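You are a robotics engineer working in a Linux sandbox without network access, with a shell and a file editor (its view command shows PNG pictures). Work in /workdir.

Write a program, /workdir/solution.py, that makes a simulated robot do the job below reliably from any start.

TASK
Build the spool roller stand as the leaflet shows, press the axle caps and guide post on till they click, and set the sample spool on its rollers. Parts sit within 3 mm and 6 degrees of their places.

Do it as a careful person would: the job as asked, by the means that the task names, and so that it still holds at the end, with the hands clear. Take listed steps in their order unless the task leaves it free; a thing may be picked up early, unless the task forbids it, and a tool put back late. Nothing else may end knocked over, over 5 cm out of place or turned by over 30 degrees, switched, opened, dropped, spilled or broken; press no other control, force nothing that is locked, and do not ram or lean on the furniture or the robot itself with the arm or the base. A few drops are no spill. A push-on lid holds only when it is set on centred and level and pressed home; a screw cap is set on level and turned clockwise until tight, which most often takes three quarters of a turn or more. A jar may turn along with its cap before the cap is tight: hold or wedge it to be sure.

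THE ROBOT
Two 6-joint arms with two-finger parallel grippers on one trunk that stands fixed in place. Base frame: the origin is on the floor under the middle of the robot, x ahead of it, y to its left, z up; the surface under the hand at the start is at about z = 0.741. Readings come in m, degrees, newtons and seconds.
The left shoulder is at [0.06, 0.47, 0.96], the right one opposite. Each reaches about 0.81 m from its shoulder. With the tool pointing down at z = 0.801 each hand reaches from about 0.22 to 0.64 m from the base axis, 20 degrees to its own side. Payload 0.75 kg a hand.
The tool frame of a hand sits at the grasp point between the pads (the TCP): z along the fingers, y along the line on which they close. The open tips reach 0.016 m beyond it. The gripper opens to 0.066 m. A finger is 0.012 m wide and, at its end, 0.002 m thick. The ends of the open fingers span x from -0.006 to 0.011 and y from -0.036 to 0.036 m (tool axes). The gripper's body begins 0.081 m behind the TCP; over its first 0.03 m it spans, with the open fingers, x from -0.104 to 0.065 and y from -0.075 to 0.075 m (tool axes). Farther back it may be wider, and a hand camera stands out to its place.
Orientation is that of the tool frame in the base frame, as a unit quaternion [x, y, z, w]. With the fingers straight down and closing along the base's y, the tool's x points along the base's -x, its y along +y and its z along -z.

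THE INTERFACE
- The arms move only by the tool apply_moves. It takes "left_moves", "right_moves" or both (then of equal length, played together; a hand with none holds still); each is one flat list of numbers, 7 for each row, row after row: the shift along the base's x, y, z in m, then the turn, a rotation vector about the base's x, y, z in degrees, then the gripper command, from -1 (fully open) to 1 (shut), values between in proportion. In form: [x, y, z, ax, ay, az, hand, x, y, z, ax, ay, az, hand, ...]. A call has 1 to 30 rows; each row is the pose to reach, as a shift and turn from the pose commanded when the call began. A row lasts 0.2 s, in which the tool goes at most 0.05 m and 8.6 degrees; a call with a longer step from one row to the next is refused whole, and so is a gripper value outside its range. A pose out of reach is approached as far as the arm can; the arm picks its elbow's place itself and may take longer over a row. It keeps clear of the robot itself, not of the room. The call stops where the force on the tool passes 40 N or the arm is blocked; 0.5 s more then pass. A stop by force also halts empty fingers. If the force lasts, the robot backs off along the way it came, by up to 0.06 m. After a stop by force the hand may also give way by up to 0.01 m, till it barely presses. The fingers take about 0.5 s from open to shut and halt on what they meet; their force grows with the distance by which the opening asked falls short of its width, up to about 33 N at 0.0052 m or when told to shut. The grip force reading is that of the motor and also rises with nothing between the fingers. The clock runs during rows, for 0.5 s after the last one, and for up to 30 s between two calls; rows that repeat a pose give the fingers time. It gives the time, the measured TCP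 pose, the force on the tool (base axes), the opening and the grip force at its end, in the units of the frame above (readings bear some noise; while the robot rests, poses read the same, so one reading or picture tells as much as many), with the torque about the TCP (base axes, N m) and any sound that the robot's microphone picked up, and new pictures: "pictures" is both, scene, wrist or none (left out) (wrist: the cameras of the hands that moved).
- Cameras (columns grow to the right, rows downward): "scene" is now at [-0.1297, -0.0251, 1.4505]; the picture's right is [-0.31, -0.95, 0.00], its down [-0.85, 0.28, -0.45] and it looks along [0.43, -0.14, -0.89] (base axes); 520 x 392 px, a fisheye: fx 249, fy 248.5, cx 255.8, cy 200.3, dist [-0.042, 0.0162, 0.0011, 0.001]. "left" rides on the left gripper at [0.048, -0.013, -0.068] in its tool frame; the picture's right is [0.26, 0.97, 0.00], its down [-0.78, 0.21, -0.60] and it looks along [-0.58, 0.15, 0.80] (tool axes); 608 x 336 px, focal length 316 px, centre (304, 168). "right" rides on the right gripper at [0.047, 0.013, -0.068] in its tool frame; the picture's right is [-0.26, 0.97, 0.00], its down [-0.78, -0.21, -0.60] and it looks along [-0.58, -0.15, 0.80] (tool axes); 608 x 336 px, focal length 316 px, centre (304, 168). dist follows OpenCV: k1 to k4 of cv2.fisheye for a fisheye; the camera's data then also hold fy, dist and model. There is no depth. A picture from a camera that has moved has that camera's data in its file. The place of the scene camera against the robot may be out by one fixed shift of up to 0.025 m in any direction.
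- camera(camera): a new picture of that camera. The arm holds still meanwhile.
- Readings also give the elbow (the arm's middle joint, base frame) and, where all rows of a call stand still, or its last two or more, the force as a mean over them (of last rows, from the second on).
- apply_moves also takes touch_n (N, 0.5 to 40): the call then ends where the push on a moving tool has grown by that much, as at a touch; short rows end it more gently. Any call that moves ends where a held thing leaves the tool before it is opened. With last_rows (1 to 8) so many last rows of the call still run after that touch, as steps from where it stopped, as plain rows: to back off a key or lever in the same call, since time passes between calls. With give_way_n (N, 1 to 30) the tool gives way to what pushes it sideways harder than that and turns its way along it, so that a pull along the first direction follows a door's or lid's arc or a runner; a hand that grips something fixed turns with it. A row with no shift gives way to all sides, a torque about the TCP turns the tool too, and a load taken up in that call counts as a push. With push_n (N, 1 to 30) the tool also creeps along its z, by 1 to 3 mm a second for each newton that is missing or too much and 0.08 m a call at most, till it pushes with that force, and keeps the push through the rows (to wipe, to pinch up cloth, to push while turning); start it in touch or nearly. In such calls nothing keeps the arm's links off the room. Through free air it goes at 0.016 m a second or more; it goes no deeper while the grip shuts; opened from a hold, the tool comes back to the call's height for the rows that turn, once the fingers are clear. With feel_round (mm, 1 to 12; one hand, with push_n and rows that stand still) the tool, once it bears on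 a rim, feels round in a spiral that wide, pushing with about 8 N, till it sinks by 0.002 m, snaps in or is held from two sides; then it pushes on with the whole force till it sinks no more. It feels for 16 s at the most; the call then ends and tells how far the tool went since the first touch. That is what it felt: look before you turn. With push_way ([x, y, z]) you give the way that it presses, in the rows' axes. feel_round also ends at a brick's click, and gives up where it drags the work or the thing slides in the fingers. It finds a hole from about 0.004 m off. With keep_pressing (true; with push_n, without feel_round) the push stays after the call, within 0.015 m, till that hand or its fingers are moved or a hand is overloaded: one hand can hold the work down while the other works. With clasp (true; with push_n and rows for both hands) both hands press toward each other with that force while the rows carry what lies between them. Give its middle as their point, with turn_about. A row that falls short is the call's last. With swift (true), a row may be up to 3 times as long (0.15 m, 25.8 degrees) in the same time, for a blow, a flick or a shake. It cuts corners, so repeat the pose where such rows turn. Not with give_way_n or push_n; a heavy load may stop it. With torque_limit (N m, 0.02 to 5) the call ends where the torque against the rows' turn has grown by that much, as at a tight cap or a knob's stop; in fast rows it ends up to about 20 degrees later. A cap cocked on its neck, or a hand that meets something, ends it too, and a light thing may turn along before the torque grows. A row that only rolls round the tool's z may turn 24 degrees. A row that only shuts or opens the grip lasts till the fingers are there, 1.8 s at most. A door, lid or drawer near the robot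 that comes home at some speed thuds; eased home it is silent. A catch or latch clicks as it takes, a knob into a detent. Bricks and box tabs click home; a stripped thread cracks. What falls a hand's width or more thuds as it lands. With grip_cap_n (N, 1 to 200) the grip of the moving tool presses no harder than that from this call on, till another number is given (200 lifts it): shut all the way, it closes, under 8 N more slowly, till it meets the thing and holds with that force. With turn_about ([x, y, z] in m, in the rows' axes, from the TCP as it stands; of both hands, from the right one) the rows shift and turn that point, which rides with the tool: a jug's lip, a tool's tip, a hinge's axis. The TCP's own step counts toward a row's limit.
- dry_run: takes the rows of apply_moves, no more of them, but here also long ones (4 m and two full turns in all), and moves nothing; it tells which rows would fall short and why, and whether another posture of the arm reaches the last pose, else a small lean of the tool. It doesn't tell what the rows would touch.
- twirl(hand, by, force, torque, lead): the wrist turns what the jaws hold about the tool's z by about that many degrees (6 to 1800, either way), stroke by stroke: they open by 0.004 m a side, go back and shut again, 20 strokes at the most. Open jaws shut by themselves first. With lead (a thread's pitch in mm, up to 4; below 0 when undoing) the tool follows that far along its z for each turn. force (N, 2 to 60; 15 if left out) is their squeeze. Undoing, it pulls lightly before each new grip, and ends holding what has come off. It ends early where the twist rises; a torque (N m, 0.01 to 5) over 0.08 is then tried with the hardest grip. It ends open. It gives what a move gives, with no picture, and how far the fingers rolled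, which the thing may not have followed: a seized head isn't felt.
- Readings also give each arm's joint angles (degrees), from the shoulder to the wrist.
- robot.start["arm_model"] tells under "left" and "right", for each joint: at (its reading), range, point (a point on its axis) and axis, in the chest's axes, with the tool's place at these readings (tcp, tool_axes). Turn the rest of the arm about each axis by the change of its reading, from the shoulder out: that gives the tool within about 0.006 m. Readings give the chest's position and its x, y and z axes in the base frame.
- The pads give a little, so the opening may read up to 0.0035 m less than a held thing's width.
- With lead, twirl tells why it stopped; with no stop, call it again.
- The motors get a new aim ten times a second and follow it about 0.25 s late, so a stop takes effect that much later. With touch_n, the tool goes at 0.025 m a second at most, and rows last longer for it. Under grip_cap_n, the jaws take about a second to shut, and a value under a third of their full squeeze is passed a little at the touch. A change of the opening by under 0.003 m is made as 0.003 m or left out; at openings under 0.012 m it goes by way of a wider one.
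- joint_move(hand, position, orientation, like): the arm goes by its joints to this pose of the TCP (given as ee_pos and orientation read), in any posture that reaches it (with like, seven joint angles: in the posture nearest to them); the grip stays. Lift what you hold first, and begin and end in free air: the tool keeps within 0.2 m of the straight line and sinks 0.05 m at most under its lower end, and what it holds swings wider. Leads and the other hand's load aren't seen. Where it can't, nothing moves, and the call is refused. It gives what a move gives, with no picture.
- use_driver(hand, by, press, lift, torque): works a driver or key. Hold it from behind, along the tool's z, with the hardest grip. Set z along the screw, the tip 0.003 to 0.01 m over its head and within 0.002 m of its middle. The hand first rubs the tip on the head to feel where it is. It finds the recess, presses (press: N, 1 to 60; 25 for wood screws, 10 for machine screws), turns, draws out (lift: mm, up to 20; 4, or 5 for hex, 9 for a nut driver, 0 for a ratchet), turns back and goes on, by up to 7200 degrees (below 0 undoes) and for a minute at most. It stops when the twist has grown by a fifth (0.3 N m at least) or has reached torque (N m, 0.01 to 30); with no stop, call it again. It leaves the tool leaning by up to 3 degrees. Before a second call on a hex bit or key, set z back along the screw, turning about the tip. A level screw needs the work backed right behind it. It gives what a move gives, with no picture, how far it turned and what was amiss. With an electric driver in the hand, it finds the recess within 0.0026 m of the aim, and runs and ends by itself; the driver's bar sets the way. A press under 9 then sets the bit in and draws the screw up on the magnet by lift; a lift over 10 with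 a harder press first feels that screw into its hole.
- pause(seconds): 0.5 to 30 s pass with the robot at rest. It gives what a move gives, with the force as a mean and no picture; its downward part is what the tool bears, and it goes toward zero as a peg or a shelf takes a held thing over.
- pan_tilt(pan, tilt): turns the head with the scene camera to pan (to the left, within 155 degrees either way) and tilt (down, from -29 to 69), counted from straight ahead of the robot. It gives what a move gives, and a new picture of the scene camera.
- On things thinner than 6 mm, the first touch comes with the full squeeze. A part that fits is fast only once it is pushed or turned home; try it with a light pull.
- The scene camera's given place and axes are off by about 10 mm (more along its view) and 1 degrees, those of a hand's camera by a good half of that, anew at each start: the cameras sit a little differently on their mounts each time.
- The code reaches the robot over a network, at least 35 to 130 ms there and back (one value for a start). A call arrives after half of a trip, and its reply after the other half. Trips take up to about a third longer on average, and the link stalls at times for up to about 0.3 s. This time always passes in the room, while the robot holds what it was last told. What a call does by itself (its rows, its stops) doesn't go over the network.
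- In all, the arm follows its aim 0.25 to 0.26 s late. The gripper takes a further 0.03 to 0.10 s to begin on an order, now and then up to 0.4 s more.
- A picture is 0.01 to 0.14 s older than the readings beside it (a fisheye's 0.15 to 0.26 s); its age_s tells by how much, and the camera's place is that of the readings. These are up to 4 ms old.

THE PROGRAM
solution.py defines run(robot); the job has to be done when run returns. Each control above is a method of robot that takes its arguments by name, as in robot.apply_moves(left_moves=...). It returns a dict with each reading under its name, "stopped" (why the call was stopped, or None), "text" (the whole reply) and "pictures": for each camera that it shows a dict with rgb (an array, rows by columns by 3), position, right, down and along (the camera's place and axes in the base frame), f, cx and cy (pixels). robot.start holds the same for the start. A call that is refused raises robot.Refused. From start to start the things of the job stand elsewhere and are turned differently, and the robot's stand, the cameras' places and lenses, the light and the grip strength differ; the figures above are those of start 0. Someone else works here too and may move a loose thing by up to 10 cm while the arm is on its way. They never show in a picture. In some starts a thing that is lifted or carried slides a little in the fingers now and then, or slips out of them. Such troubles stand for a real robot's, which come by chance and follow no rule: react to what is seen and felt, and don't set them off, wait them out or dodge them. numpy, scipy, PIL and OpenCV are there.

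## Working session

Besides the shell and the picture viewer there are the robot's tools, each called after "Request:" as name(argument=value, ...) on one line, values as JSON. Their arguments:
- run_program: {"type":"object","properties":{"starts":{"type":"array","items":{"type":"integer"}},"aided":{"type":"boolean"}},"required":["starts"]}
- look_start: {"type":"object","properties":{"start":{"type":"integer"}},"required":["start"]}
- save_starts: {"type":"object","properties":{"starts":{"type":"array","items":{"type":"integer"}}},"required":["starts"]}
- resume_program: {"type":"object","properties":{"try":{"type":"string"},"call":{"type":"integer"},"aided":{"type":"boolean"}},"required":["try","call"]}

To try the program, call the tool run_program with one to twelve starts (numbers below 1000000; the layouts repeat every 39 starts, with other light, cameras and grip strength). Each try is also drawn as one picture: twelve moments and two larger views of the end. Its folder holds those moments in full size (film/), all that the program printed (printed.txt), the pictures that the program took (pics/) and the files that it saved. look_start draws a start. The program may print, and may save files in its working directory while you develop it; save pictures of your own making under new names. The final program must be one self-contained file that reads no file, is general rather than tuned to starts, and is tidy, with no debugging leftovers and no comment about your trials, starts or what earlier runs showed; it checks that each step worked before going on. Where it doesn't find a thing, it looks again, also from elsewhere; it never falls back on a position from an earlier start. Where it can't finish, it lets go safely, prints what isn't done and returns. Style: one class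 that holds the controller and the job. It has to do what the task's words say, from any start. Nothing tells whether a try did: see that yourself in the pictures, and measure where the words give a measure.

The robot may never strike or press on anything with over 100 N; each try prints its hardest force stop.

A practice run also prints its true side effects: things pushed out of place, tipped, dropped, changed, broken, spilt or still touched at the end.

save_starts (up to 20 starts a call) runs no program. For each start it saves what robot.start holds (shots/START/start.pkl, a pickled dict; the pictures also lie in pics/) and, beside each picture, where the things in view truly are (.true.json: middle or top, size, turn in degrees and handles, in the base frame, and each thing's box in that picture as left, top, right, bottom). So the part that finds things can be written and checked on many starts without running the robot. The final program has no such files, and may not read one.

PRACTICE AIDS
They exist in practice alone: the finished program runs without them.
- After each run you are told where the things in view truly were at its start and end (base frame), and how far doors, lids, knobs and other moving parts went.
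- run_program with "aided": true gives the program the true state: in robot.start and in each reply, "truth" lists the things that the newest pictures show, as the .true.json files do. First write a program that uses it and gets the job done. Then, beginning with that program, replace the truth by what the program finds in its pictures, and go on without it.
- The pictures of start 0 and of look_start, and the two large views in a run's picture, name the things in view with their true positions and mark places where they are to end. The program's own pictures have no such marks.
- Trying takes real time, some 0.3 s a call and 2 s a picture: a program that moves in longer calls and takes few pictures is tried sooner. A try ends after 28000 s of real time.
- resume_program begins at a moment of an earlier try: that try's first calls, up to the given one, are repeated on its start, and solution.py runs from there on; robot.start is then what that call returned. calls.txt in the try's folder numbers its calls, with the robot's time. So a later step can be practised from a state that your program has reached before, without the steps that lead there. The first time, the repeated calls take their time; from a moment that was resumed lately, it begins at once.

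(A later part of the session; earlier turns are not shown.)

```bash
cd /workdir && python3 - <<'E'
exec(open('tools/ed.py').read())
sub("""        sway = 5 if arm.load.kind is AXLE else 2
        prior = certainty((1.5, 0.5, 1.5, sway, 5, 1.5),""","""        sway, spin = 5 if arm.load.kind is AXLE else 2, 0.3 if arm.load.kind is POST else 1.5
        prior = certainty((1.5, 0.5, 1.5, sway, 5, spin),""")
E
cat > /tmp/a7.py <<'E'
exec(open('/tmp/ad.py').read())
seen=set()
for s in D:
    b,t,V,F=s['b'],s['t'],s['V'],s['F']; B=b.base.pose
    ang=lambda c:round(np.degrees(np.arctan2(*(B[:3,:3].T@(c-F['pose'][:3,3]))[1:])))
    a0,a1=[ang(v.camera[:3,3]) for v in V]
    if (s['tag'],round(a0/15)) in seen or s['tag'].startswith('104'): continue
    seen.add((s['tag'],round(a0/15)))
    arm=b.arms[F['views'][0][1]]; o=b.other(arm); arm.load=t
    o.pose=PARKED[o.side]
    for a in (arm,o): a.q=inverse(a.side,a.pose)
    way=B[:3,0]; tool=pose(-way*103*MM)@arm.pose; sight=tool[:3,:3]@(FINGERTIPS-arm.mount[:3,3]); point=apply(F['guess'],-52*MM*X)-way*RUN_UP; sides=np.cross([way,-way],sight)
    out=[]
    for side in sides:
        tools,costs=b.viewpoints(o,point,0.16+AXLE.shape.radius); costs+=0.1*norm(inverse(o.side,tools)-o.q,axis=1); c0=costs.copy()
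        costs-=6*(unit((tools@o.mount)[:,:3,3]-point)@unit(side))
        got=[]; b.travel=lambda a,T:got.append(T); b.set_fingers=lambda *a:0
        if not b.go_first(o,point,tools,costs,hand_bodies(tool,OPEN)+hand_bodies(tool@BACK_OFF,OPEN)): out.append('NONE'); continue
        T=got[0]; k=np.argmin(abs(tools-T).sum((1,2))); c=(T@o.mount)[:3,3]; out.append((ang(c),round(norm(c-point)*1000),round(float(c0[k]),1))); o.pose=T; o.q=inverse(o.side,T)
    print(s['tag'][9:],a0,a1,*out,end=' ;  ',flush=True)
E
time python3 /tmp/a7.py
```

```text
29 -39 19 (19, 347, 1.9) (-60, 347, 2.6) ;  29 -25 35 (35, 271, 2.0) (-50, 347, 2.0) ;  43 -23 32 (32, 347, 2.8) (-51, 271, 1.2) ;  47 -25 -58 (-21, 271, 1.4) (-57, 217, 1.4) ;  47 75 -21 (-11, 217, 0.9) (-20, 217, 0.6) ;  52 -38 20 (20, 347, 2.0) (-60, 347, 2.6) ;  52 -23 35 (35, 347, 2.1) (-60, 347, 2.6) ;  61 -19 -49 (-15, 347, 1.6) (-49, 271, 1.1) ;  61 43 -35 (48, 271, 2.2) (-36, 271, 0.9) ;  66 -26 -51 (-20, 347, 1.5) (-51, 271, 1.5) ;  66 20 -34 (24, 271, 1.7) (-34, 217, 0.4) ;  69 -50 20 (20, 271, 1.3) (-56, 455, 3.4) ;  69 -37 46 (47, 271, 2.0) (-50, 347, 2.1) ;  70 -49 11 (11, 347, 1.9) (-57, 455, 3.4) ;  70 -29 35 (23, 347, 1.8) (-50, 347, 2.2) ;  75 -41 11 (11, 347, 1.9) (-60, 347, 2.3) ;  75 20 -61 (48, 271, 1.9) (-60, 347, 2.4) ;  76 5 -59 (27, 271, 2.3) (-59, 455, 3.4) ;  76 35 -49 (51, 271, 2.2) (-49, 347, 1.9) ;  9 -24 -49 (-15, 347, 1.7) (-49, 271, 1.1) ;  9 -19 35 (-16, 347, 1.5) (-49, 347, 1.8) ;  289 -46 5 (5, 347, 1.9) (-59, 347, 2.4) ;  289 -30 43 (43, 271, 1.8) (-60, 347, 2.4) ;  290 -44 12 (11, 347, 1.9) (-60, 347, 2.3) ;  291 -28 -58 (-26, 347, 1.5) (-58, 271, 1.6) ;  291 22 -60 (44, 271, 2.3) (-60, 347, 2.5) ;  292 -8 32 (32, 217, 1.0) (-56, 455, 3.4) ;  292 -38 48 (47, 271, 2.3) (-60, 347, 2.4) ;  296 -21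 -51 (-20, 347, 1.5) (-57, 271, 1.8) ;  296 -27 -56 (-30, 271, 1.2) (-56, 271, 1.7) ;  296 67 -20 (-51, 217, 1.3) (-21, 271, 0.7) ;  297 -22 -50 (-19, 271, 1.2) (-50, 271, 1.3) ;  298 -21 30 (30, 271, 3.4) (-55, 271, 1.9) ;  298 31 -46 (40, 271, 3.8) (-46, 271, 1.4) ;  298 77 -22 (12, 217, 1.1) (-22, 217, 0.6) ;  299 -37 30 (30, 271, 1.7) (-57, 271, 1.9) ;  301 -20 -57 (-20, 271, 1.4) (-57, 217, 1.4) ;  301 77 -21 (-20, 217, 0.8) (-21, 271, 0.7) ;  305 -57 5 (5, 347, 1.9) (-52, 347, 2.5) ;  305 -35 41 (41, 271, 1.7) (-60, 347, 2.4) ;  306 -46 10 (11, 271, 1.6) (-59, 347, 2.4) ;  306 -35 43 (43, 271, 1.8) (-50, 347, 1.9) ;  307 -21 -49 (-16, 347, 1.6) (-49, 271, 1.1) ;  307 38 -36 (-33, 271, 1.4) (-47, 271, 1.2) ;  
real	0m15.529s
user	0m15.083s
sys	0m0.310s
```

```bash
cd /workdir && python3 - <<'E'
exec(open('tools/ed.py').read())
fn('line_up','''
    def line_up(self, arm, step, seat, thorough):
        """Hovers the load before its seat and measures both with the cameras of both hands.

        The free hand looks across the other's line of sight, or at the edge of the spool, which hides its
        own foot. To be thorough, it does so from both sides.
        """
        tool, way = self.holding_at(arm, self.base.pose @ seat), self.base.pose[:3, :3] @ step.way
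        sides = np.cross([way, -way], tool[:3, :3] @ (Y if step.kind is SPOOL else FINGERTIPS - arm.mount[:3, 3]))
        hover = pose(way * (step.depth + RUN_UP)) @ tool
        self.travel(arm, hover @ BACK_OFF)
        wide = self.look(arm)
        self.glide(arm, hover)
        views = [self.view_of(apply(arm.load.pose, step.nose) - way * RUN_UP, 0.16 + step.kind.shape.radius, side,
                              hand_bodies(tool, OPEN) + hand_bodies(tool @ BACK_OFF, OPEN))
                 for side in (sides if thorough else [sides])]
        own = self.look(arm)
        if not self.gauge(self.base, [*views, wide, own], IN_PLACE):
            raise RuntimeError('the base does not show where it should be')
        if not self.inspect(arm, [own] + [view for view in views if self.tie(view, self.base)]):
            raise RuntimeError(f'the {step.kind.name} lies askew in the fingers')
''')
sub("""        for _ in range(3):
            if not thing.on:
                self.line_up(arm, step, seat)""","""        for attempt in range(3):
            if not thing.on:
                self.line_up(arm, step, seat, attempt > 0)""")
E
cat > /tmp/a8.py <<'E'
exec(open('/workdir/tools/replay.py').read())
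import re
new=sheen
def old(lines):
    spans = np.lib.stride_tricks.sliding_window_view(lines, 23, axis=1)
    unlike = np.minimum(abs(spans - spans[..., :1]).max(2), abs(spans - spans[..., -1:]).max(2))
    return cv2.blur(np.minimum(10 * unlike, 1) @ np.hanning(23) / 11, (7, 1))[:, 3:-3] - 0.45
R={}
for d in sorted(glob.glob('/workdir/runs/10[346]_start*')):
    tag=d.split('/')[-1]
    if not os.path.exists(d+'/log.pkl') or tag[9:] in ('235','237','244','249'): continue
    L=load(tag)
    for l in open(d+'/ev.txt'):
        m=re.search(r' fit (\d+) (seiz|lies|find) (axle|axle rack) (\d\S+|NONE)',l)
        if not m: continue
        i=int(m.group(1)); b,t,V,F=restore(L,i); r=[]
        for sheen in old,new:
            if m.group(2)=='find': r.append(b.match(t,V,F['guess'],*F['a']))
            else: b.shift(t,F['guess']); r.append(b.recheck(t,V,F['a'][0]) or Record(support=0,whole=0,pose=F['guess']))
        pts=np.outer([-50,50],X)*MM; dd=(apply(inv(r[0].pose)@r[1].pose,pts)-pts)/MM
        R.setdefault(m.group(2)+' '+m.group(3),[]).append((r[0].whole,r[1].whole,norm(dd[0]),norm(dd[1]),abs(dd[1][0])))
        if r[1].whole<r[0].whole-.1 or norm(dd[1])>1.5 or (r[0].support>0)!=(r[1].support>0): print(tag,i,m.group(2),m.group(3),np.round(R[m.group(2)+' '+m.group(3)][-1],2))
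for k,v in R.items(): print(k,len(v),np.percentile(v,[5,50,95],axis=0).round(2).T.tolist())
E
time python3 /tmp/a8.py
```

```text
103_start20 220 seiz axle [ 0.57  0.86  8.53 10.22  0.76]
103_start20 222 seiz axle [0.59 0.77 7.47 8.91 5.82]
103_start20 224 seiz axle [ 0.    0.62  9.32 14.4   0.54]
103_start20 238 find axle [0.58 0.44 5.73 0.44 0.44]
103_start20 245 find axle [0.34 0.22 1.21 0.75 0.2 ]
103_start20 259 find axle [0.75 0.71 4.66 5.   0.13]
103_start20 263 seiz axle [0.98 1.   5.43 3.24 0.04]
103_start20 270 find axle [0.66 0.8  5.54 2.9  0.1 ]
103_start20 274 seiz axle [0.68 0.83 5.59 5.09 0.38]
103_start20 285 seiz axle [0.68 0.83 6.31 4.96 0.61]
103_start20 292 find axle [0.62 0.73 5.59 2.5  0.04]
103_start20 296 seiz axle [0.71 0.83 5.57 4.79 0.46]
103_start20 303 find axle [0.76 0.77 4.66 5.64 0.02]
103_start20 307 seiz axle [0.69 0.79 6.23 4.72 0.26]
103_start20 314 find axle [0.64 0.78 4.95 5.1  0.14]
103_start20 318 seiz axle [0.68 0.82 6.23 4.55 0.32]
103_start20 344 find axle [0.75 0.97 5.64 5.96 3.05]
103_start20 348 seiz axle [0.7  0.82 6.45 4.61 0.53]
103_start43 204 seiz axle [0.84 0.71 0.79 0.35 0.05]
103_start43 222 seiz axle rack [0.77 0.87 1.71 1.79 0.  ]
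103_start43 225 seiz axle rack [0.62 0.75 1.55 1.53 0.03]
103_start43 226 seiz axle [0.63 0.77 5.52 2.32 0.45]
103_start43 237 lies axle [0.68 0.81 2.81 7.09 0.22]
103_start47 213 seiz axle [0.9  0.8  6.13 6.12 6.12]
103_start47 228 lies axle [0.93 0.82 0.61 0.04 0.01]
103_start52 244 lies axle [0.91 0.8  0.78 0.18 0.07]
103_start70 314 seiz axle rack [0.85 0.84 1.76 1.6  0.09]
103_start75 228 seiz axle [0.64 0.75 4.82 2.66 0.01]
103_start9 237 lies axle [0.77 0.83 9.78 2.44 0.53]
104_start236 310 lies axle [0.74 0.87 2.04 2.61 0.2 ]
104_start239 282 seiz axle rack [0.54 0.63 1.52 1.52 0.04]
104_start239 285 seiz axle rack [0.7  0.63 3.13 3.13 0.15]
104_start239 294 seiz axle rack [0.55 0.47 1.55 1.56 0.02]
104_start239 305 seiz axle rack [0.38 0.42 1.08 2.16 0.56]
104_start239 307 seiz axle rack [0.55 0.63 2.72 4.52 0.61]
104_start240 58 find axle rack [0.41 0.4  2.48 2.53 0.01]
104_start245 218 seiz axle [0.68 0.79 1.17 2.33 0.12]
106_start292 229 seiz axle [0.78 0.75 0.68 2.48 0.07]
106_start299 57 find axle rack [0.49 0.42 2.75 2.82 0.01]
106_start299 216 seiz axle rack [0.86 0.59 2.08 1.8  0.29]
106_start299 217 seiz axle [0.86 0.72 2.82 3.8  0.26]
106_start301 209 seiz axle rack [0.62 0.69 2.41 2.89 0.32]
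106_start301 236 lies axle [0.89 0.76 0.26 0.58 0.02]
find axle rack 42 [[0.22, 0.91, 0.96], [0.21, 0.89, 0.96], [0.03, 0.1, 1.26], [0.03, 0.08, 1.08], [0.0, 0.01, 0.03]]
seiz axle rack 112 [[0.55, 0.78, 0.93], [0.52, 0.78, 0.94], [0.0, 0.27, 1.62], [0.0, 0.25, 1.68], [0.0, 0.03, 0.29]]
seiz axle 104 [[0.61, 0.79, 0.91], [0.69, 0.84, 0.95], [0.08, 0.97, 6.23], [0.04, 0.23, 4.93], [0.0, 0.05, 0.54]]
find axle 14 [[0.46, 0.63, 0.76], [0.36, 0.76, 0.9], [1.19, 5.56, 8.77], [0.35, 1.1, 5.75], [0.02, 0.16, 1.36]]
lies axle 155 [[0.72, 0.87, 0.94], [0.77, 0.87, 0.94], [0.07, 0.85, 2.62], [0.01, 0.1, 0.79], [0.0, 0.03, 0.12]]
lies axle rack 7 [[0.52, 0.59, 0.78], [0.48, 0.57, 0.77], [0.03, 0.15, 0.4], [0.04, 0.21, 0.62], [0.0, 0.01, 0.13]]
real	3m25.830s
user	3m21.770s
sys	0m1.833s
```

```bash
cd /workdir && cat > /tmp/a9.py <<'E'
exec(open('/workdir/tools/replay.py').read())
ims=[]
for tag,i in ('103_start47',213),('106_start299',216),('106_start292',229):
    L=load(tag); b,t,V,F=restore(L,i); b.shift(t,F['guess']); r=b.recheck(t,V,F['a'][0]); print(tag,(gap(F['guess'],r.pose)/U).round(1),(gap(F['guess'],F['pose'])/U).round(1))
    ims+=[show(b,t,V[0],F['pose'],1),show(b,t,V[0],r.pose,1)]
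mont(ims,2)
E
python3 /tmp/a9.py; python3 tools/ev.py 103_start47 0 9999 "fit 21[23] "
```

```text
103_start47 [-0.2  0.   0.   0.  -0.  -0.4] [ 0.5 -6.1 -0.  -0.  -0.  -0.6]
106_start299 [ 1.5  0.3 -2.3  0.2 -0.1 -0. ] [-0.2  1.2 -2.1 -0.1 -0.   0.2]
106_start292 [ 1.3 -0.3 -0.   0.  -0.  -0.3] [-0.3 -0.1  0.   0.  -0.  -1.3]
551 f212 seiz axle rack .83/439 d [.9 1.2 .5 0 0 .3] err[1.3 3.4 1] 
551 f213 seiz axle .90/162 d [.5 -6.1 0 0 0 -.6] err[.1 2.4 .2] tilt 87 
```

View /workdir/v/a.png

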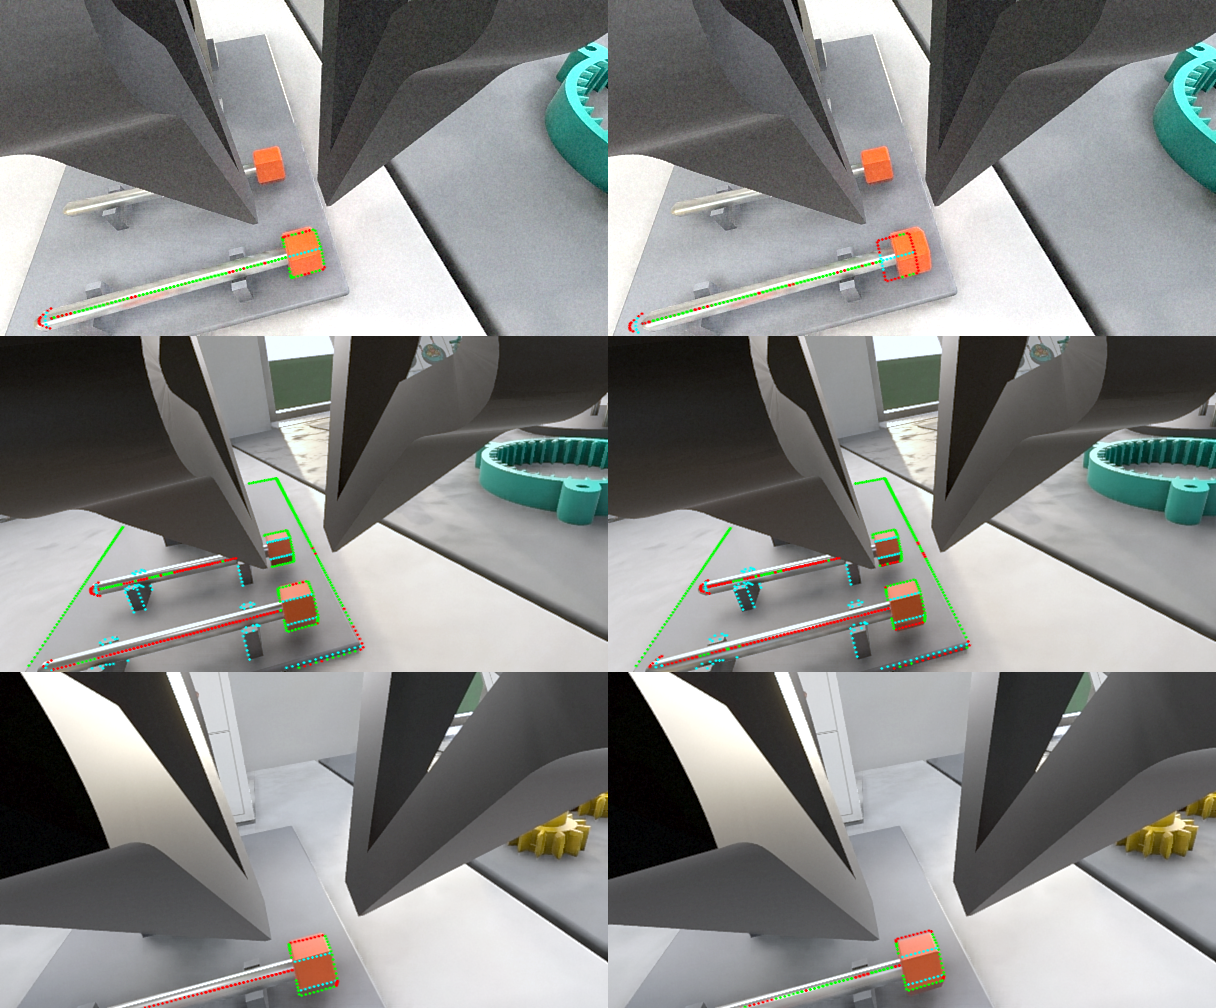

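```bash
cd /workdir && python3 - <<'E'
exec(open('tools/ed.py').read())
sub("""        Glints and shadows can hold a fit fast, so a poor one is begun again from poses round about.
        \"\"\"
        count = 50 if thing.kind.shape.radius < 60 * MM else 4
""","""        Glints and shadows can hold a fit fast, so a poor one is begun again from poses round about.
        An axle has to fit better than other things, as its shaft fits anywhere along its length.
        \"\"\"
        count, enough = 50 if thing.kind.shape.radius < 60 * MM else 4, 0.88 if thing.kind is AXLE else 0.75
""")
sub("if best.support > 0.75 or best.shown < 5:","if best.support > enough or best.shown < 5:")
E
cat > /tmp/a6.py <<'E'
__name__='x'; exec(open('/tmp/a5.py').read())
test('now full',old,True,True)
E
(timeout 200 python3 /tmp/a6.py & python3 /tmp/a9.py; wait)
```

```text
103_start47 [ 0.4 -6.1 -0.  -0.  -0.  -0.5] [ 0.5 -6.1 -0.  -0.  -0.  -0.6]
106_start299 [ 1.5  0.3 -2.3  0.2 -0.1 -0. ] [-0.2  1.2 -2.1 -0.1 -0.   0.2]
106_start292 [ 1.3 -0.3 -0.   0.  -0.  -0.3] [-0.3 -0.1  0.   0.  -0.  -1.3]
now full median [0.2 0.  0.1] pct [1.3 1.9 2.5 4.3] unbiased [1.3 2.  2.4 4.4] >2.5: 8 sup [0.68 0.77 0.84]
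[('43', 209, [0.4, 2.3, -1.4]), ('47', 218, [1.4, -1.7, 2.3]), ('291', 237, [0.5, 2.7, -3.3]), ('291', 259, [-0.5, 0.5, -2.6]), ('296', 331, [-1.1, 1.2, 2.4]), ('296', 338, [-1.6, 0.6, 2.4]), ('296', 356, [0.6, 0.4, 3.1]), ('297', 250, [-0.2, -2.4, 2.4])]
```

```bash
cd /workdir && python3 tools/ev.py 103_start20 540 1500 "^(>|PRINT|TEXT|width)" | cut -c1-110 | head -70; cat runs/103_start20/printed.txt | cut -c1-200; ls -d runs/*start21 runs/*start60 runs/*start59 runs/*start9[89] runs/*start13[78] runs/*start17[67] runs/*start21[56]; cat tools/feas4.py tools/ofit.py
```

```text
540 > release right 
549 > seize axle axle 
549 trouble: 6 the axle cannot be gripped 
549 > free_hands 
552 > mount 6 
552 > refind axle 
552 > find axle 
558 > stage_base 
558 > move_to_spot axle 
558 > seize axle axle 
562 > close_on right axle 
570 > release right 
574 trouble: 6 the fingers missed the axle 
574 > free_hands 
578 > mount 6 
578 > stage_base 
578 > move_to_spot axle 
578 > seize axle axle 
582 > close_on right axle 
605 > release right 
608 trouble: 6 the fingers missed the axle 
608 > free_hands 
612 > mount 6 
612 > stage_base 
612 > move_to_spot axle 
612 > seize axle axle 
616 > refind axle 
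616 > find axle 
689 trouble: 6 the axle is nowhere to be seen 
689 > free_hands 
692 > mount 6 
692 > refind axle 
692 > find axle 
698 > stage_base 
698 > move_to_spot axle 
698 > seize axle axle 
702 > close_on right axle 
718 width 6.3 grasp err [0 .8 -.8 .1 .1 -.2] 
733 > release right 
742 > seize axle axle 
742 trouble: 6 the axle cannot be gripped 
742 > free_hands 
745 > mount 6 
745 > refind axle 
745 > find axle 
751 > stage_base 
751 > move_to_spot axle 
751 > seize axle axle 
755 > close_on right axle 
766 width 12.9 grasp err [.5 .3 .7 0 .4 .3] 
778 > release right 
789 > seize axle axle 
789 trouble: 6 the axle cannot be gripped 
789 > free_hands 
792 > mount 6 
792 > refind axle 
792 > find axle 
798 > stage_base 
798 > move_to_spot axle 
798 > seize axle axle 
802 > close_on right axle 
812 width 12.9 grasp err [-1 -.6 -.7 -.1 0 -.2] 
824 > release right 
833 > seize axle axle 
833 trouble: 6 the axle cannot be gripped 
833 > free_hands 
836 > mount 6 
836 > refind axle 
836 > find axle 
842 > stage_base 
trouble: 6 the axle cannot be gripped
trouble: 6 the fingers missed the axle
trouble: 6 the fingers missed the axle
trouble: 6 the axle is nowhere to be seen
trouble: 6 the axle cannot be gripped
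trouble: 6 the axle cannot be gripped
trouble: 6 the axle cannot be gripped
trouble: 6 the axle cannot be gripped
trouble: 6 the axle cannot be gripped
trouble: 6 the axle cannot be gripped
trouble: 6 the axle cannot be gripped
Not mounted: axle, axle, axle cap, axle cap, guide post, spool - the axle cannot be gripped
1046 calls 159 pics 1798.4 s; real 2256
runs/006_start21
runs/008_start176
runs/009_start176
runs/102_start21
_n=__name__; __name__='x'; exec(open('/workdir/tools/feas3.py').read())
if _n=='__main__':
  for s in map(int,sys.argv[1:]):
    b=builder(s); t0=time.time(); o=[]
    def mv(t,T):
        ok=choose_grip(b.pick_station(t),b.table_station(t,T)); o.append(t.kind.name.split()[-1][0].upper()+('NOGRIP' if not ok else f'{ok.cost:.0f}' if ok.cost>1.5 else '')+where(T)*(len(sys.argv)<5)); b.shift(t,T)
    def seize(t,*st):
        p=choose_grip(b.pick_station(t),*st); a=b.arms[p.side]; a.load=t; b.shift(t,p.poses[-1]); o.append('B'+where(t.pose)); return a,0
    b.move_to_spot=mv; b.seize=seize; b.glide=b.check_grip=b.release=b.confirm=lambda *a,**k:0
    sb=b.slide_base
    def slide(way):
        if b.in_the_way([(FOOTPRINT,T) for T in way]): o.append('HIT')
        sb(way)
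    b.slide_base=slide
    try:
      b.stage_base()
      for n in range(12):
        b.done=n; e=b.effort(n,b.base.pose,b.supply(n),99)
        if e>6: o.append(f'@{n}'); b.stage_base(); e=b.effort(n,b.base.pose,b.supply(n),99)
        b.make_room(b.base.pose)
        if n in (8,9): b.parts[n].presses=1; o+=['no2']*(not b.pressing(n,b.base.pose)); b.parts[n].presses=0
        b.bring_within_reach(b.parts[n],b.step_station(n,b.base.pose))
        if not choose_grip(b.pick_station(b.parts[n]),b.step_station(n,b.base.pose)): o.append(f'FAIL{n}')
        if n==6 and b.in_the_way(b.room(b.base.pose)): o.append('STUCK')
        if e>2.5: o.append(f'{n}:{e:.0f}')
        if n in (6,7) and thrust(STEPS[n],b.base.pose,'right')<24: o.append(f"F{thrust(STEPS[n],b.base.pose,'right'):.0f}")
        b.parts[n].on=b.base; b.parts[n].pose=b.base.pose@STEPS[n].seat
    except Exception as e: o.append(repr(e))
    print(s,f'{time.time()-t0:.0f}s',' '.join(o).replace('0.','.'),flush=True)
exec(open('/workdir/solution.py').read()); exec(open('/workdir/tools/st.py').read())
def load(run):
    d=sorted(glob.glob(f'/workdir/runs/{run}*'),key=len)[0]; L=pickle.load(open(d+'/log.pkl','rb')); L['run']=run; return L
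def at_call(L,i,side):
    b=state(L['run'],next(iter(L['states']))); f=[f for f in L['fits'] if f['views'][0][0]<=i][-1]
    for t,(n,T,on,lost) in zip(b.things,f['things']): t.pose,t.on,t.lost=T,None if on is None else b.things[on],lost
    b.shift(b.things[f['n']],f['pose']); r=L['calls'][i][2]
    for a in b.arms.values(): a.load=None
    b.read([c[2] for c in L['calls'][:i] if c[0]!='camera' and not isinstance(c[2],str)][-1]); b.robot=Record(camera=lambda **k:r)
    return b,b.look(b.arms[side]),fls: cannot access 'runs/*start60': No such file or directory
ls: cannot access 'runs/*start59': No such file or directory
ls: cannot access 'runs/*start9[89]': No such file or directory
ls: cannot access 'runs/*start13[78]': No such file or directory
ls: cannot access 'runs/*start21[56]': No such file or directory
```

View /workdir/runs/103_start20/film.png

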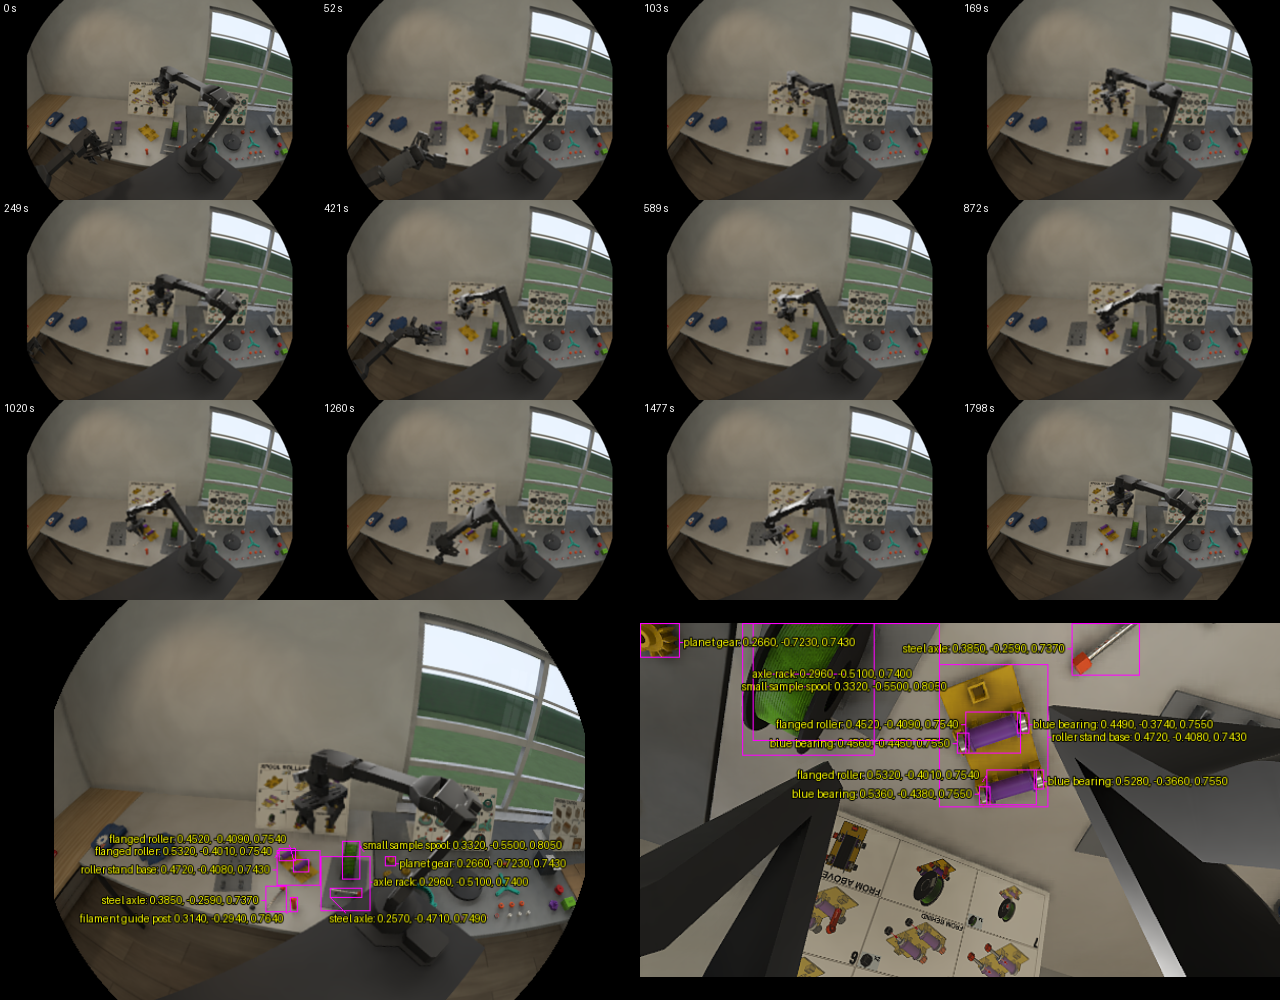

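```bash
cd /workdir && ./build.sh && cat tools/st.py && cat > /tmp/l20.py <<'E'
exec(open('/workdir/tools/ofit.py').read())
import time
b=state('103_start20',0); print=_print
print([(t.kind.name,t.pose[:2,3].round(3).tolist()) for t in b.things if not t.on]); print(b.outline[:,:2].round(2).tolist())
slideway=lambda a,g,o:[g]
for nums in (range(0,12),[6,7],[7]):
    t0=time.time(); way,c=b.best_way(nums,200); print(list(nums),c,way and (way[-1][:2,3],np.degrees(np.arctan2(way[-1][1,0],way[-1][0,0]))),time.time()-t0)
    if way: print([round(float(b.effort(n,way[-1],b.supply(n),999)),1) for n in range(12)]); W=way[-1]
im=np.full((700,900,3),255,np.uint8); px=lambda P:np.int32(np.c_[200-P[:,1]*1000,750-P[:,0]*1000])
cv2.polylines(im,[cv2.convexHull(px(b.outline))],True,(0,150,0))
for sh,T in b.bodies()+b.fence: cv2.polylines(im,[cv2.convexHull(px(apply(T,sh.corners)))],True,(0,0,0))
if 'W' in globals(): cv2.polylines(im,[cv2.convexHull(px(apply(W,BASE.shape.corners)))],True,(0,0,255))
cv2.imwrite('/workdir/v/a.png',im)
E
timeout 200 python3 /tmp/l20.py
```

```text
# exec after solution.py: state(RUN, step) gives a Builder without a robot
import glob, pickle
def state(run, step):
    d = sorted(glob.glob(f'/workdir/runs/{run}*'),key=len)[0]; L = pickle.load(open(d + '/log.pkl', 'rb'))
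    b = Builder(Record(start=L['start'])); unsnap(b, L['states'][step][1]); return b

print = _print
[('base', [0.468, -0.408]), ('axle rack', [0.292, -0.512]), ('bearing rack', [0.61, -0.2]), ('guide post', [0.309, -0.295]), ('axle cap', [0.481, -0.058]), ('axle cap', [0.388, -0.169])]
[[0.7599999904632568, -0.20000000298023224], [0.5299999713897705, -0.07000000029802322], [0.47999998927116394, -0.05000000074505806], [0.46000000834465027, -0.03999999910593033], [0.44999998807907104, -0.05000000074505806], [0.41999998688697815, -0.07999999821186066], [0.38999998569488525, -0.10999999940395355], [0.3700000047683716, -0.12999999523162842], [0.36000001430511475, -0.14000000059604645], [0.25999999046325684, -0.23999999463558197], [0.15000000596046448, -0.4699999988079071], [0.3199999928474426, -0.6600000262260437], [0.3199999928474426, -0.6600000262260437], [0.6600000262260437, -0.36000001430511475], [0.6899999976158142, -0.33000001311302185], [0.6899999976158142, -0.33000001311302185]]
[0, 1, 2, 3, 4, 5, 6, 7, 8, 9, 10, 11] 200 None 36.79278540611267
[6, 7] 182.70582024549654 (array([ 0.46, -0.08]), np.float64(-30.00000000000003)) 20.749106407165527
[14.7, 153.3, 0.0, 0.0, 30.5, 0.3, 180.3, 21.2, 311.1, 3.5, 0.1, 0.1]
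[7] 18.06549841702238 (array([ 0.36, -0.18]), np.float64(-90.00000000000001)) 18.518784046173096
[0.0, 0.0, 0.0, 2.0, 0.2, 0.3, inf, 14.9, 0.2, 18.3, 19.9, 0.0]
```

```bash
cd /workdir && rm -rf /tmp/src_dbg && cp -r src /tmp/src_dbg && sed -i "/print('dbg /d; /print('seat'/d; /print('trouble:'/d" src/*.py && grep -n "print(" src/*.py; awk 'length>120{print FILENAME":"FNR": "$0}' src/*.py; cat src/20_arm.py src/30_solids.py
```

```text
src/76_job.py:208:            print('Not mounted:', ', '.join(step.kind.name for step in STEPS[self.done:]), '-', error)
src/76_job.py:212:            print('Not clear: the hands -', error)
src/40_parts.py:127:            for grip in pinches((0, 0, 0), X, 7, [0], beyond, cost, ways=[1])] + tilts((0, 0, -5), Y, 22, -2.5, ways=[1]))
src/50_vision.py:119:     here, onward, beside = project(view, apply(T, [points, points + shape.spacing * shape.runs[index], points + pixel]))[0]
src/50_vision.py:195:                 edges = visible_edges(view, shape, T @ offset, [*others, *placed(group[:number] + group[number + 1:], T)])
src/60_plan.py:43:             and all(is_clear(side, U, grip.opening, bodies + [(shape, T)], station.table) for U in (tool, tool @ BACK_OFF))
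src/72_look.py:115:                 fits = [self.match(thing, [closer], sighting.pose, ON_TABLE), *self.sightings(thing, closer, rests=rests)]
src/72_look.py:270:             self.parts.append(next(thing for thing in self.things if thing.kind is step.kind and thing not in self.parts))
src/74_handle.py:217:         if thing.lost or not self.recheck(thing, [self.view_of(thing.pose[:3, 3], 0.13 + thing.kind.shape.radius)], ON_TABLE):
src/76_job.py:52:         return [T for T in free_spots(thing.kind, self.outline, self.bodies(thing), self.table, 0.02, turns(Z, 12) @ rest)
# ---------------------------------------------------------------- the arms

SHOULDER = {'left': np.array([0.06, 0.47, 0.96]), 'right': np.array([0.06, -0.47, 0.96])}
LINKS = np.array([[0, 0, 0], [0, 0, 0], [0.05955, 0, 0.3], [0, 0, 0.3], [0, 0, 0], [0, 0, 0]])
AXES = np.array([Z, Y, Y, Z, Y, Z])
TOOL_LENGTH = 0.19974
JOINT_SIGNS = {'left': np.array([-1, 1, 1, -1, 1, -1]), 'right': np.ones(6)}
JOINT_LOW = np.radians([-120, -80, 30, -130, 14, -168])
JOINT_HIGH = np.radians([120, 66, 165, 130, 122, 168])
STIFFNESS = np.array([1.25, 4.7, 3.8, 1.2, 1.85, 0.25]) / DEG


def chain(side, q):
    """The frames of the six joints and of the tool."""
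    frames, T = [], pose(SHOULDER[side])
    for link, axis, angle in zip(LINKS, AXES, q):
        T = T @ pose(link, axis * angle)
        frames.append(T)
    return np.array(frames + [T @ pose(Z * TOOL_LENGTH)])


def forward(side, q):
    return chain(side, q)[6]


def jacobian(side, q, point):
    """The shift and turn that each joint gives to a point that rides with the tool."""
    frames = chain(side, q)[:6]
    axes = np.einsum('jab,jb->ja', frames[:, :3, :3], AXES)
    return np.hstack([np.cross(axes, point - frames[:, :3, 3]), axes]).T


def sag(side, q):
    """How far the arm's own weight bends each joint."""
    frames = chain(side, q)
    limbs = [unit(frames[2, :3, 3] - frames[1, :3, 3]), frames[2, :3, 2], frames[6, :3, 2]]
    moments = [[0, 5.6, 0, 0, 0, 0], [0, 2.1, 2.1, 0, 0, 0], [0, 0.5, 0.5, 0.5, 0.5, 0]]
    return (np.cross(limbs, -Z) @ jacobian(side, q, 0)[3:] * moments).sum(0) / STIFFNESS


def wrench(force, offset=(0, 0, 0)):
    """A force that acts at an offset from the fingertips, with its moment about them."""
    return np.r_[force, np.cross(offset, force)]


def lead(side, q, push):
    """How far the motors must lead the joints to bear the arm and to exert a wrench."""
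    return jacobian(side, q, apply(forward(side, q), FINGERTIPS)).T @ push / STIFFNESS - sag(side, q)


def strength(side, point, way):
    """The most newtons with which the soft waist joint lets an arm push at a point."""
    return 7 * DEG * STIFFNESS[0] / max(abs(np.cross(point - SHOULDER[side], way)[2]), 0.28)


def friction(side, q):
    """How far each joint trails its motor when it slides."""
    return np.radians([0.28, 0.27, 0.2, 0.08, 0.08, 0.24]) + abs(sag(side, q)) * [0, 0.38, 0.38, 0, 0, 0]


def inverse(side, T):
    """Joint angles, elbow up and wrist unflipped, for a tool pose or an array of them."""
    wrist = T[..., :3, 3] - TOOL_LENGTH * T[..., :3, 2] - SHOULDER[side]
    upper, lower, span = norm(LINKS[2]), norm(LINKS[3]), norm(wrist, axis=-1)
    crook = np.arctan2(LINKS[2, 0], LINKS[2, 2])
    waist = np.arctan2(wrist[..., 1], wrist[..., 0])
    shoulder = np.arccos(wrist[..., 2] / span) - crook - np.arccos(
        np.clip((span ** 2 + upper ** 2 - lower ** 2) / (2 * span * upper), -1, 1))
    elbow = crook + np.arccos(np.clip((span ** 2 - upper ** 2 - lower ** 2) / (2 * upper * lower), -1, 1))
    pitch = shoulder + elbow
    forearm = np.stack([np.cos(waist) * np.sin(pitch), np.sin(waist) * np.sin(pitch), np.cos(pitch)], -1)
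    hinge = np.stack([-np.sin(waist), np.cos(waist), 0 * waist], -1)
    R = np.stack([np.cross(hinge, forearm), hinge, forearm], -2) @ T[..., :3, :3]
    return np.stack([waist, shoulder, elbow, np.arctan2(R[..., 1, 2], R[..., 0, 2]),
                     np.arccos(np.clip(R[..., 2, 2], -1, 1)), np.arctan2(R[..., 2, 1], -R[..., 2, 0])], -1)


def strain(side, T):
    """How awkward tool poses are: stretched, leaning or near a joint's end. Infinite out of reach."""
    q = inverse(side, T)
    leeway = np.minimum(q - JOINT_LOW, JOINT_HIGH - q).min(-1)
    cramps = [(70 * DEG - q[..., 2]) / (28 * DEG), 1.5 - q[..., 4] / (20 * DEG), 1.5 - leeway / (8 * DEG)]
    cost = (np.maximum(cramps, 0) ** 2).sum(0) + 0.05 * (q[..., 3] ** 2 + q[..., 5] ** 2) + 2 * (1 + T[..., 2, 2])
    return np.where(leeway > 0, cost, np.inf)


def row_count(side, a, b):
    """How many rows of a moderate length lead from one set of joint angles to another."""
    tools = [forward(side, q) for q in np.linspace(a, b, 7)]
    steps = np.array([gap(T, U) for T, U in zip(tools, tools[1:])]).reshape(6, 2, 3)
    return 6 * (norm(steps, axis=2) / [40 * MM, 7.5 * DEG]).max()


def read_joints(side, reply):
    """The joint readings, sharpened by the finer reading of the tool's pose."""
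    q = np.radians(np.delete(reply[side + '_joint angles'], 2)) * JOINT_SIGNS[side]
    tool = pose(reply[side + '_ee_pos'], Rotation.from_quat(reply[side + '_orientation']).as_rotvec())
    weight = np.repeat([1 / (0.07 * MM), 1 / (0.05 * DEG)], 3)
    rows = np.vstack([jacobian(side, q, tool[:3, 3]) * weight[:, None], np.eye(6) / (0.035 * DEG)])
    misfit = np.r_[gap(forward(side, q), tool) * weight, np.zeros(6)]
    return q + np.linalg.lstsq(rows, misfit, rcond=None)[0]


# ---------------------------------------------------------------- solid models

def prism(axis, low, high, outline, far_outline=None):
    """A convex solid between two outlines across an axis, as its two rings of corners."""
    rings = (low, outline), (high, outline if far_outline is None else far_outline)
    return np.vstack([np.insert(np.array(ring, float), axis, at, axis=1) for at, ring in rings])


def rectangle(a0, a1, b0, b1):
    return [(a0, b0), (a1, b0), (a1, b1), (a0, b1)]


def box(x0, x1, y0, y1, z0, z1):
    return prism(2, z0, z1, rectangle(x0, x1, y0, y1))


def polygon(radius, corners=24):
    angles = np.arange(corners) * 2 * np.pi / corners
    return radius * np.c_[np.cos(angles), np.sin(angles)]


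def cylinder(radius, low, high, far_radius=None, corners=24):
    """A cylinder or cone along x."""
    return prism(0, low, high, polygon(radius, corners), polygon(far_radius or radius, corners))


def make_shape(spacing, **solids_by_colour):
    """The union of convex solids: their bounding planes, and points along the edges that lie bare."""
    solids, colours, planes, edges = [], [], [], []
    for colour, group in solids_by_colour.items():
        for corners in group:
            corners, n = corners * MM, len(corners) // 2
            ring = np.arange(n)
            after = (ring + 1) % n
            a, b, c = corners[np.vstack([np.c_[ring, after, after + n], ring[:3] * n // 3, ring[:3] * n // 3 + n]).T]
            normals = unit(np.cross(unit(b - a), unit(c - a)))
            normals *= np.sign(((a - corners.mean(0)) * normals).sum(1))[:, None]
            for i, j in zip(ring, after):
                for start, end, face in (i, i + n, ring[i - 1]), (i, j, n), (i + n, j + n, n + 1):
                    run = corners[end] - corners[start]
                    count = max(1, int(norm(run) / (spacing * MM)))
                    edges += [np.r_[corners[start] + run * (k + 0.5) / count, unit(run), normals[i], normals[face],
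                                    len(solids)] for k in range(count)]
            planes.append(np.c_[normals, -(normals * a).sum(1)])
            solids.append(corners)
            colours.append(colour)
    shape = Record(spacing=spacing * MM, solids=solids, colours=np.array(colours), corners=np.vstack(solids),
                   planes=np.vstack(planes).astype(np.float32), starts=np.cumsum([0] + [len(p) for p in planes[:-1]]))
    shape.radius, shape.low, shape.high = norm(shape.corners, axis=1).max(), shape.corners.min(0), shape.corners.max(0)
    points, runs, one, other, solid = np.split(np.array(edges), [3, 6, 9, 12], axis=1)
    bare = np.ones(len(points), bool)
    for face, beyond in (one, other), (other, one):
        outward = unit(beyond - face * (face * beyond).sum(1, keepdims=True))
        bare &= distance(shape, points + 0.1 * MM * outward - 0.002 * MM * face) > 0
    shape.points, shape.runs, shape.faces = points[bare], runs[bare], np.array([one[bare], other[bare]])
    shape.paint = shape.colours[solid[bare, 0].astype(int)]
    return shape


def distance(shape, points):
    """About how far points lie outside a shape; negative inside."""
    heights = points.astype(np.float32) @ shape.planes[:, :3].T + shape.planes[:, 3]
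    return np.maximum.reduceat(heights, shape.starts, axis=-1).min(-1)


def touches(shape, points, margin):
    """Whether any of the points comes within a margin of a shape."""
    near = points[((points > shape.low - margin) & (points < shape.high + margin)).all(1)]
    return len(near) > 0 and distance(shape, near).min() < margin


def engulfs(shape, T, point, margin):
    """Whether a point lies within a margin of a shape at a pose."""
    return touches(shape, apply(inv(T), [point]), margin)


def collide(shape, T, other, U, margin):
    """Whether two shapes at their poses come within a margin of each other."""
    sides = (shape, other, inv(T) @ U), (other, shape, inv(U) @ T)
    for a, b, relative in sides:
        corners = apply(relative, b.corners)
        if (corners.min(0) > a.high + margin).any() or (corners.max(0) < a.low - margin).any():
            return False
    return any(touches(a, apply(relative, b.points), margin) for a, b, relative in sides)


def hull(*clouds):
    """The convex outline of points, seen from above."""
    return cv2.convexHull(np.float32(np.vstack([points[:, :2] for points in clouds])))[:, 0]


def overhang(outline, point):
    """How far a point lies outside an outline."""
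    return max(0, -cv2.pointPolygonTest(outline, point[:2].tolist(), True))


def cast(shape, eye, points):
    """The share of the way from the eye to each point at which the ray enters the shape, or infinity."""
    slopes = (points - eye).astype(np.float32) @ shape.planes[:, :3].T
    slopes[slopes == 0] = 1e-12
    shares = -(shape.planes[:, :3] @ eye + shape.planes[:, 3] + 0.02 * MM).astype(np.float32) / slopes
    enter = np.maximum.reduceat(np.where(slopes < 0, shares, 0), shape.starts, axis=1)
    leave = np.minimum.reduceat(np.where(slopes > 0, shares, np.inf), shape.starts, axis=1)
    return np.where(enter < leave, enter, np.inf).min(1)
```

```bash
cd /workdir && cat > /tmp/s1.py <<'E'
exec(open('/workdir/tools/replay.py').read())
import re
for d in sorted(glob.glob('/workdir/runs/10[46]_start*')):
    tag=d.split('/')[-1]
    ev=open(d+'/ev.txt').read().split('\n'); ks=[k for k,l in enumerate(ev) if 'seat 11' in l]
    if not ks: continue
    L=load(tag)
    def off(i):
        F=L['fits'][i]; tr=sum([x['things'] if isinstance(x,dict) else x for x in [L['calls'][v[0]][2]['truth'] for v in F['views']]],[])
        bs=[x for x in tr if x['name']=='roller stand base'][0]; B=pose(bs['centre'],Z*bs['yaw']*DEG)
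        return [(apply(inv(B),x['centre'])[0]/MM).round(1).item() for n in ('small sample spool','flanged roller') for x in {tuple(x['centre']):x for x in tr if x['name']==n}.values()]
    for k in ks:
        i=int(re.search(r'fit (\d+)',ev[k-1]).group(1)); j=[l for l in ev[:k] if 'insp spool' in l][-1]; jj=int(re.search(r'fit (\d+)',j).group(1)); F=L['fits'][jj]; T=inv(F['things'][0][1])@F['pose']
        print(tag[9:],ev[k].split('seat 11')[1],'true',off(i),'| hover est',(T[0,3]/MM).round(1),(T[1:3,0]/DEG).round(1),'true',off(jj)[:1],re.sub(r'\s+',' ',j.split('insp spool')[1].split('err')[0]),[l.split('seat')[1][3:10] for l in ev[:k] if re.search('seat [45]',l)][-2:])
E
python3 /tmp/s1.py
```

```text
234  [-0.   0.5  0. ] 0.1 true [0.0, 0.6, -0.2] | hover est 0.1 [-0.2  0.3] true [-1.1]  0.78/175 d [ 0.1 -0.1 0.5 -0.2 -0.5 -0.1]  ['[ 1.1  ', '[-0.9  ']
236  [-0.4 -0.  -0. ] 0.2 true [-0.2, 0.9, 1.0] | hover est -0.1 [-0.4  0.3] true [-0.6]  0.61/179 d [ 1.3 -1.2 -0.1 -1.1 -1.7 -0.5]  ['[0.7 0.', '[0.8 0.']
240  [-0.5  0.5 -0.2] 0.4 true [0.3, -1.1, 1.8] | hover est 0.4 [-0.1 -0.3] true [0.3]  0.70/173 d [ 0.7 -0.1 -0.1 -0. -0.5 0. ]  ['[-0.5  ', '[0.6 0.']
245  [-1.7  0.1  0.2] 0.1 true [-2.9, 0.0, 0.0] | hover est -0.5 [-0.1  0.3] true [-1.3]  0.81/186 d [ 0.5 -0.5 0.1 -0.4 -0.2 -0.1]  ['[0.7 0.', '[0.4 0.']
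246  [-0.5  0.1  0.1] 0.2 true [-1.0, 0.2, 0.6] | hover est 0.7 [-0.1  0. ] true [0.3]  0.78/132 d [-1. 0.1 0.5 0.3 0.8 0.2]  ['[0.5 0.', '[0.7 0.']
248  [-1.2  0.2  0. ] 0.2 true [-1.1, -0.3, 0.3] | hover est 0.3 [-0.2  0.2] true [-0.6]  0.64/190 d [ 1.3 -1.8 -1.9 -3.2 -1.8 -0.3]  ['[-0.6  ', '[0.5 0.']
289  [-2.5 -0.   0.4] 0.2 true [-3.0, 0.0, -0.0] | hover est -0.9 [ 0.4 -0.5] true [0.0]  0.78/173 d [-0.7 -0.3 0.3 -0.1 0.5 0. ]  ['[0.2 0.', '[ 0.7 -']
290  [ 0.   0.3 -0.9] 0.1 true [0.2, 0.5, -0.2] | hover est 0.6 [-1.4  1.4] true [1.2]  0.58/180 d [ 1. -0.4 0.7 -1. -1.8 -1. ]  ['[0.9 0.', '[-0.5  ']
291  [-1.2  0.5 -0.5] 0.2 true [-1.2, -0.0, 1.2] | hover est 1.4 [-0.5 -0.2] true [0.0]  0.74/172 d [ 1. -0.7 2.8 -0.5 -1.6 -0.2]  ['[-0.1  ', '[0.5 0.']
292  [-2.9 -0.4 -0.4] 0.1 true [-3.8, -1.4, -1.3] | hover est -0.2 [0.1 0.1] true [0.3]  0.77/182 d [ 0.1 0.3 0.4 0. -0.7 -0.1]  ['[-1.   ', '[0.1 0.']
297  [-1.8 -0.1  0.1] 0.2 true [-1.6, 0.3, 0.7] | hover est -0.4 [-0.6  0.2] true [-0.2]  0.76/179 d [ 0.3 0.6 -3.5 0.4 0.2 -0.4]  ['[0.3 0.', '[0.8 0.']
298  [ 0.8 -0.3  0. ] 0.2 true [0.2, 1.3, -0.5] | hover est -0.7 [-0.4 -0.1] true [-2.0]  0.76/180 d [ 1. -1.3 -1.2 -1.7 -0.9 -0.4]  ['[ 0.9  ', '[ 0.3 -']
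299  [ 0.3  0.2 -0.2] 0.0 true [0.6, 0.6, -0.6] | hover est 0.4 [ 0.2 -0.2] true [-0.6]  0.68/169 d [-0.2 -0.2 0.5 0.4 -0.7 0.4]  ['[0.7 0.', '[-0.8  ']
301  [-0.6  0.1 -0.2] 0.1 true [-0.7, 0.3, 0.7] | hover est 1.0 [ 0.3 -0.2] true [0.7]  0.75/171 d [-0.4 -0.6 0.5 -0.1 -0. 0.2]  ['[-0.8  ', '[0.8 0.']
305  [-2.  -0.1  0.3] 0.3 true [-1.7, -0.1, 0.7] | hover est -0.1 [ 0.1 -0.4] true [-0.7]  0.70/169 d [-2.2 0.1 -0.2 0.2 1.5 0.1]  ['[ 0.5 -', '[ 0.2 -']
306  [ 0.3 -0.2 -0.7] 0.4 true [-0.4, -0.2, 1.4] | hover est 0.3 [-0.3  0.4] true [-0.3]  0.76/173 d [-1.8 0.3 -0.2 -0.3 1.9 -0.1]  ['[ 0.2 -', '[0.9 0.']
307  [-0.   0.4 -0. ] 0.2 true [0.2, 0.8, 0.9] | hover est 0.7 [-0.2  0.1] true [2.1]  0.72/178 d [-0.6 -0.2 0.5 0.3 0.2 0. ]  ['[0.3 0.', '[0.7 0.']
```

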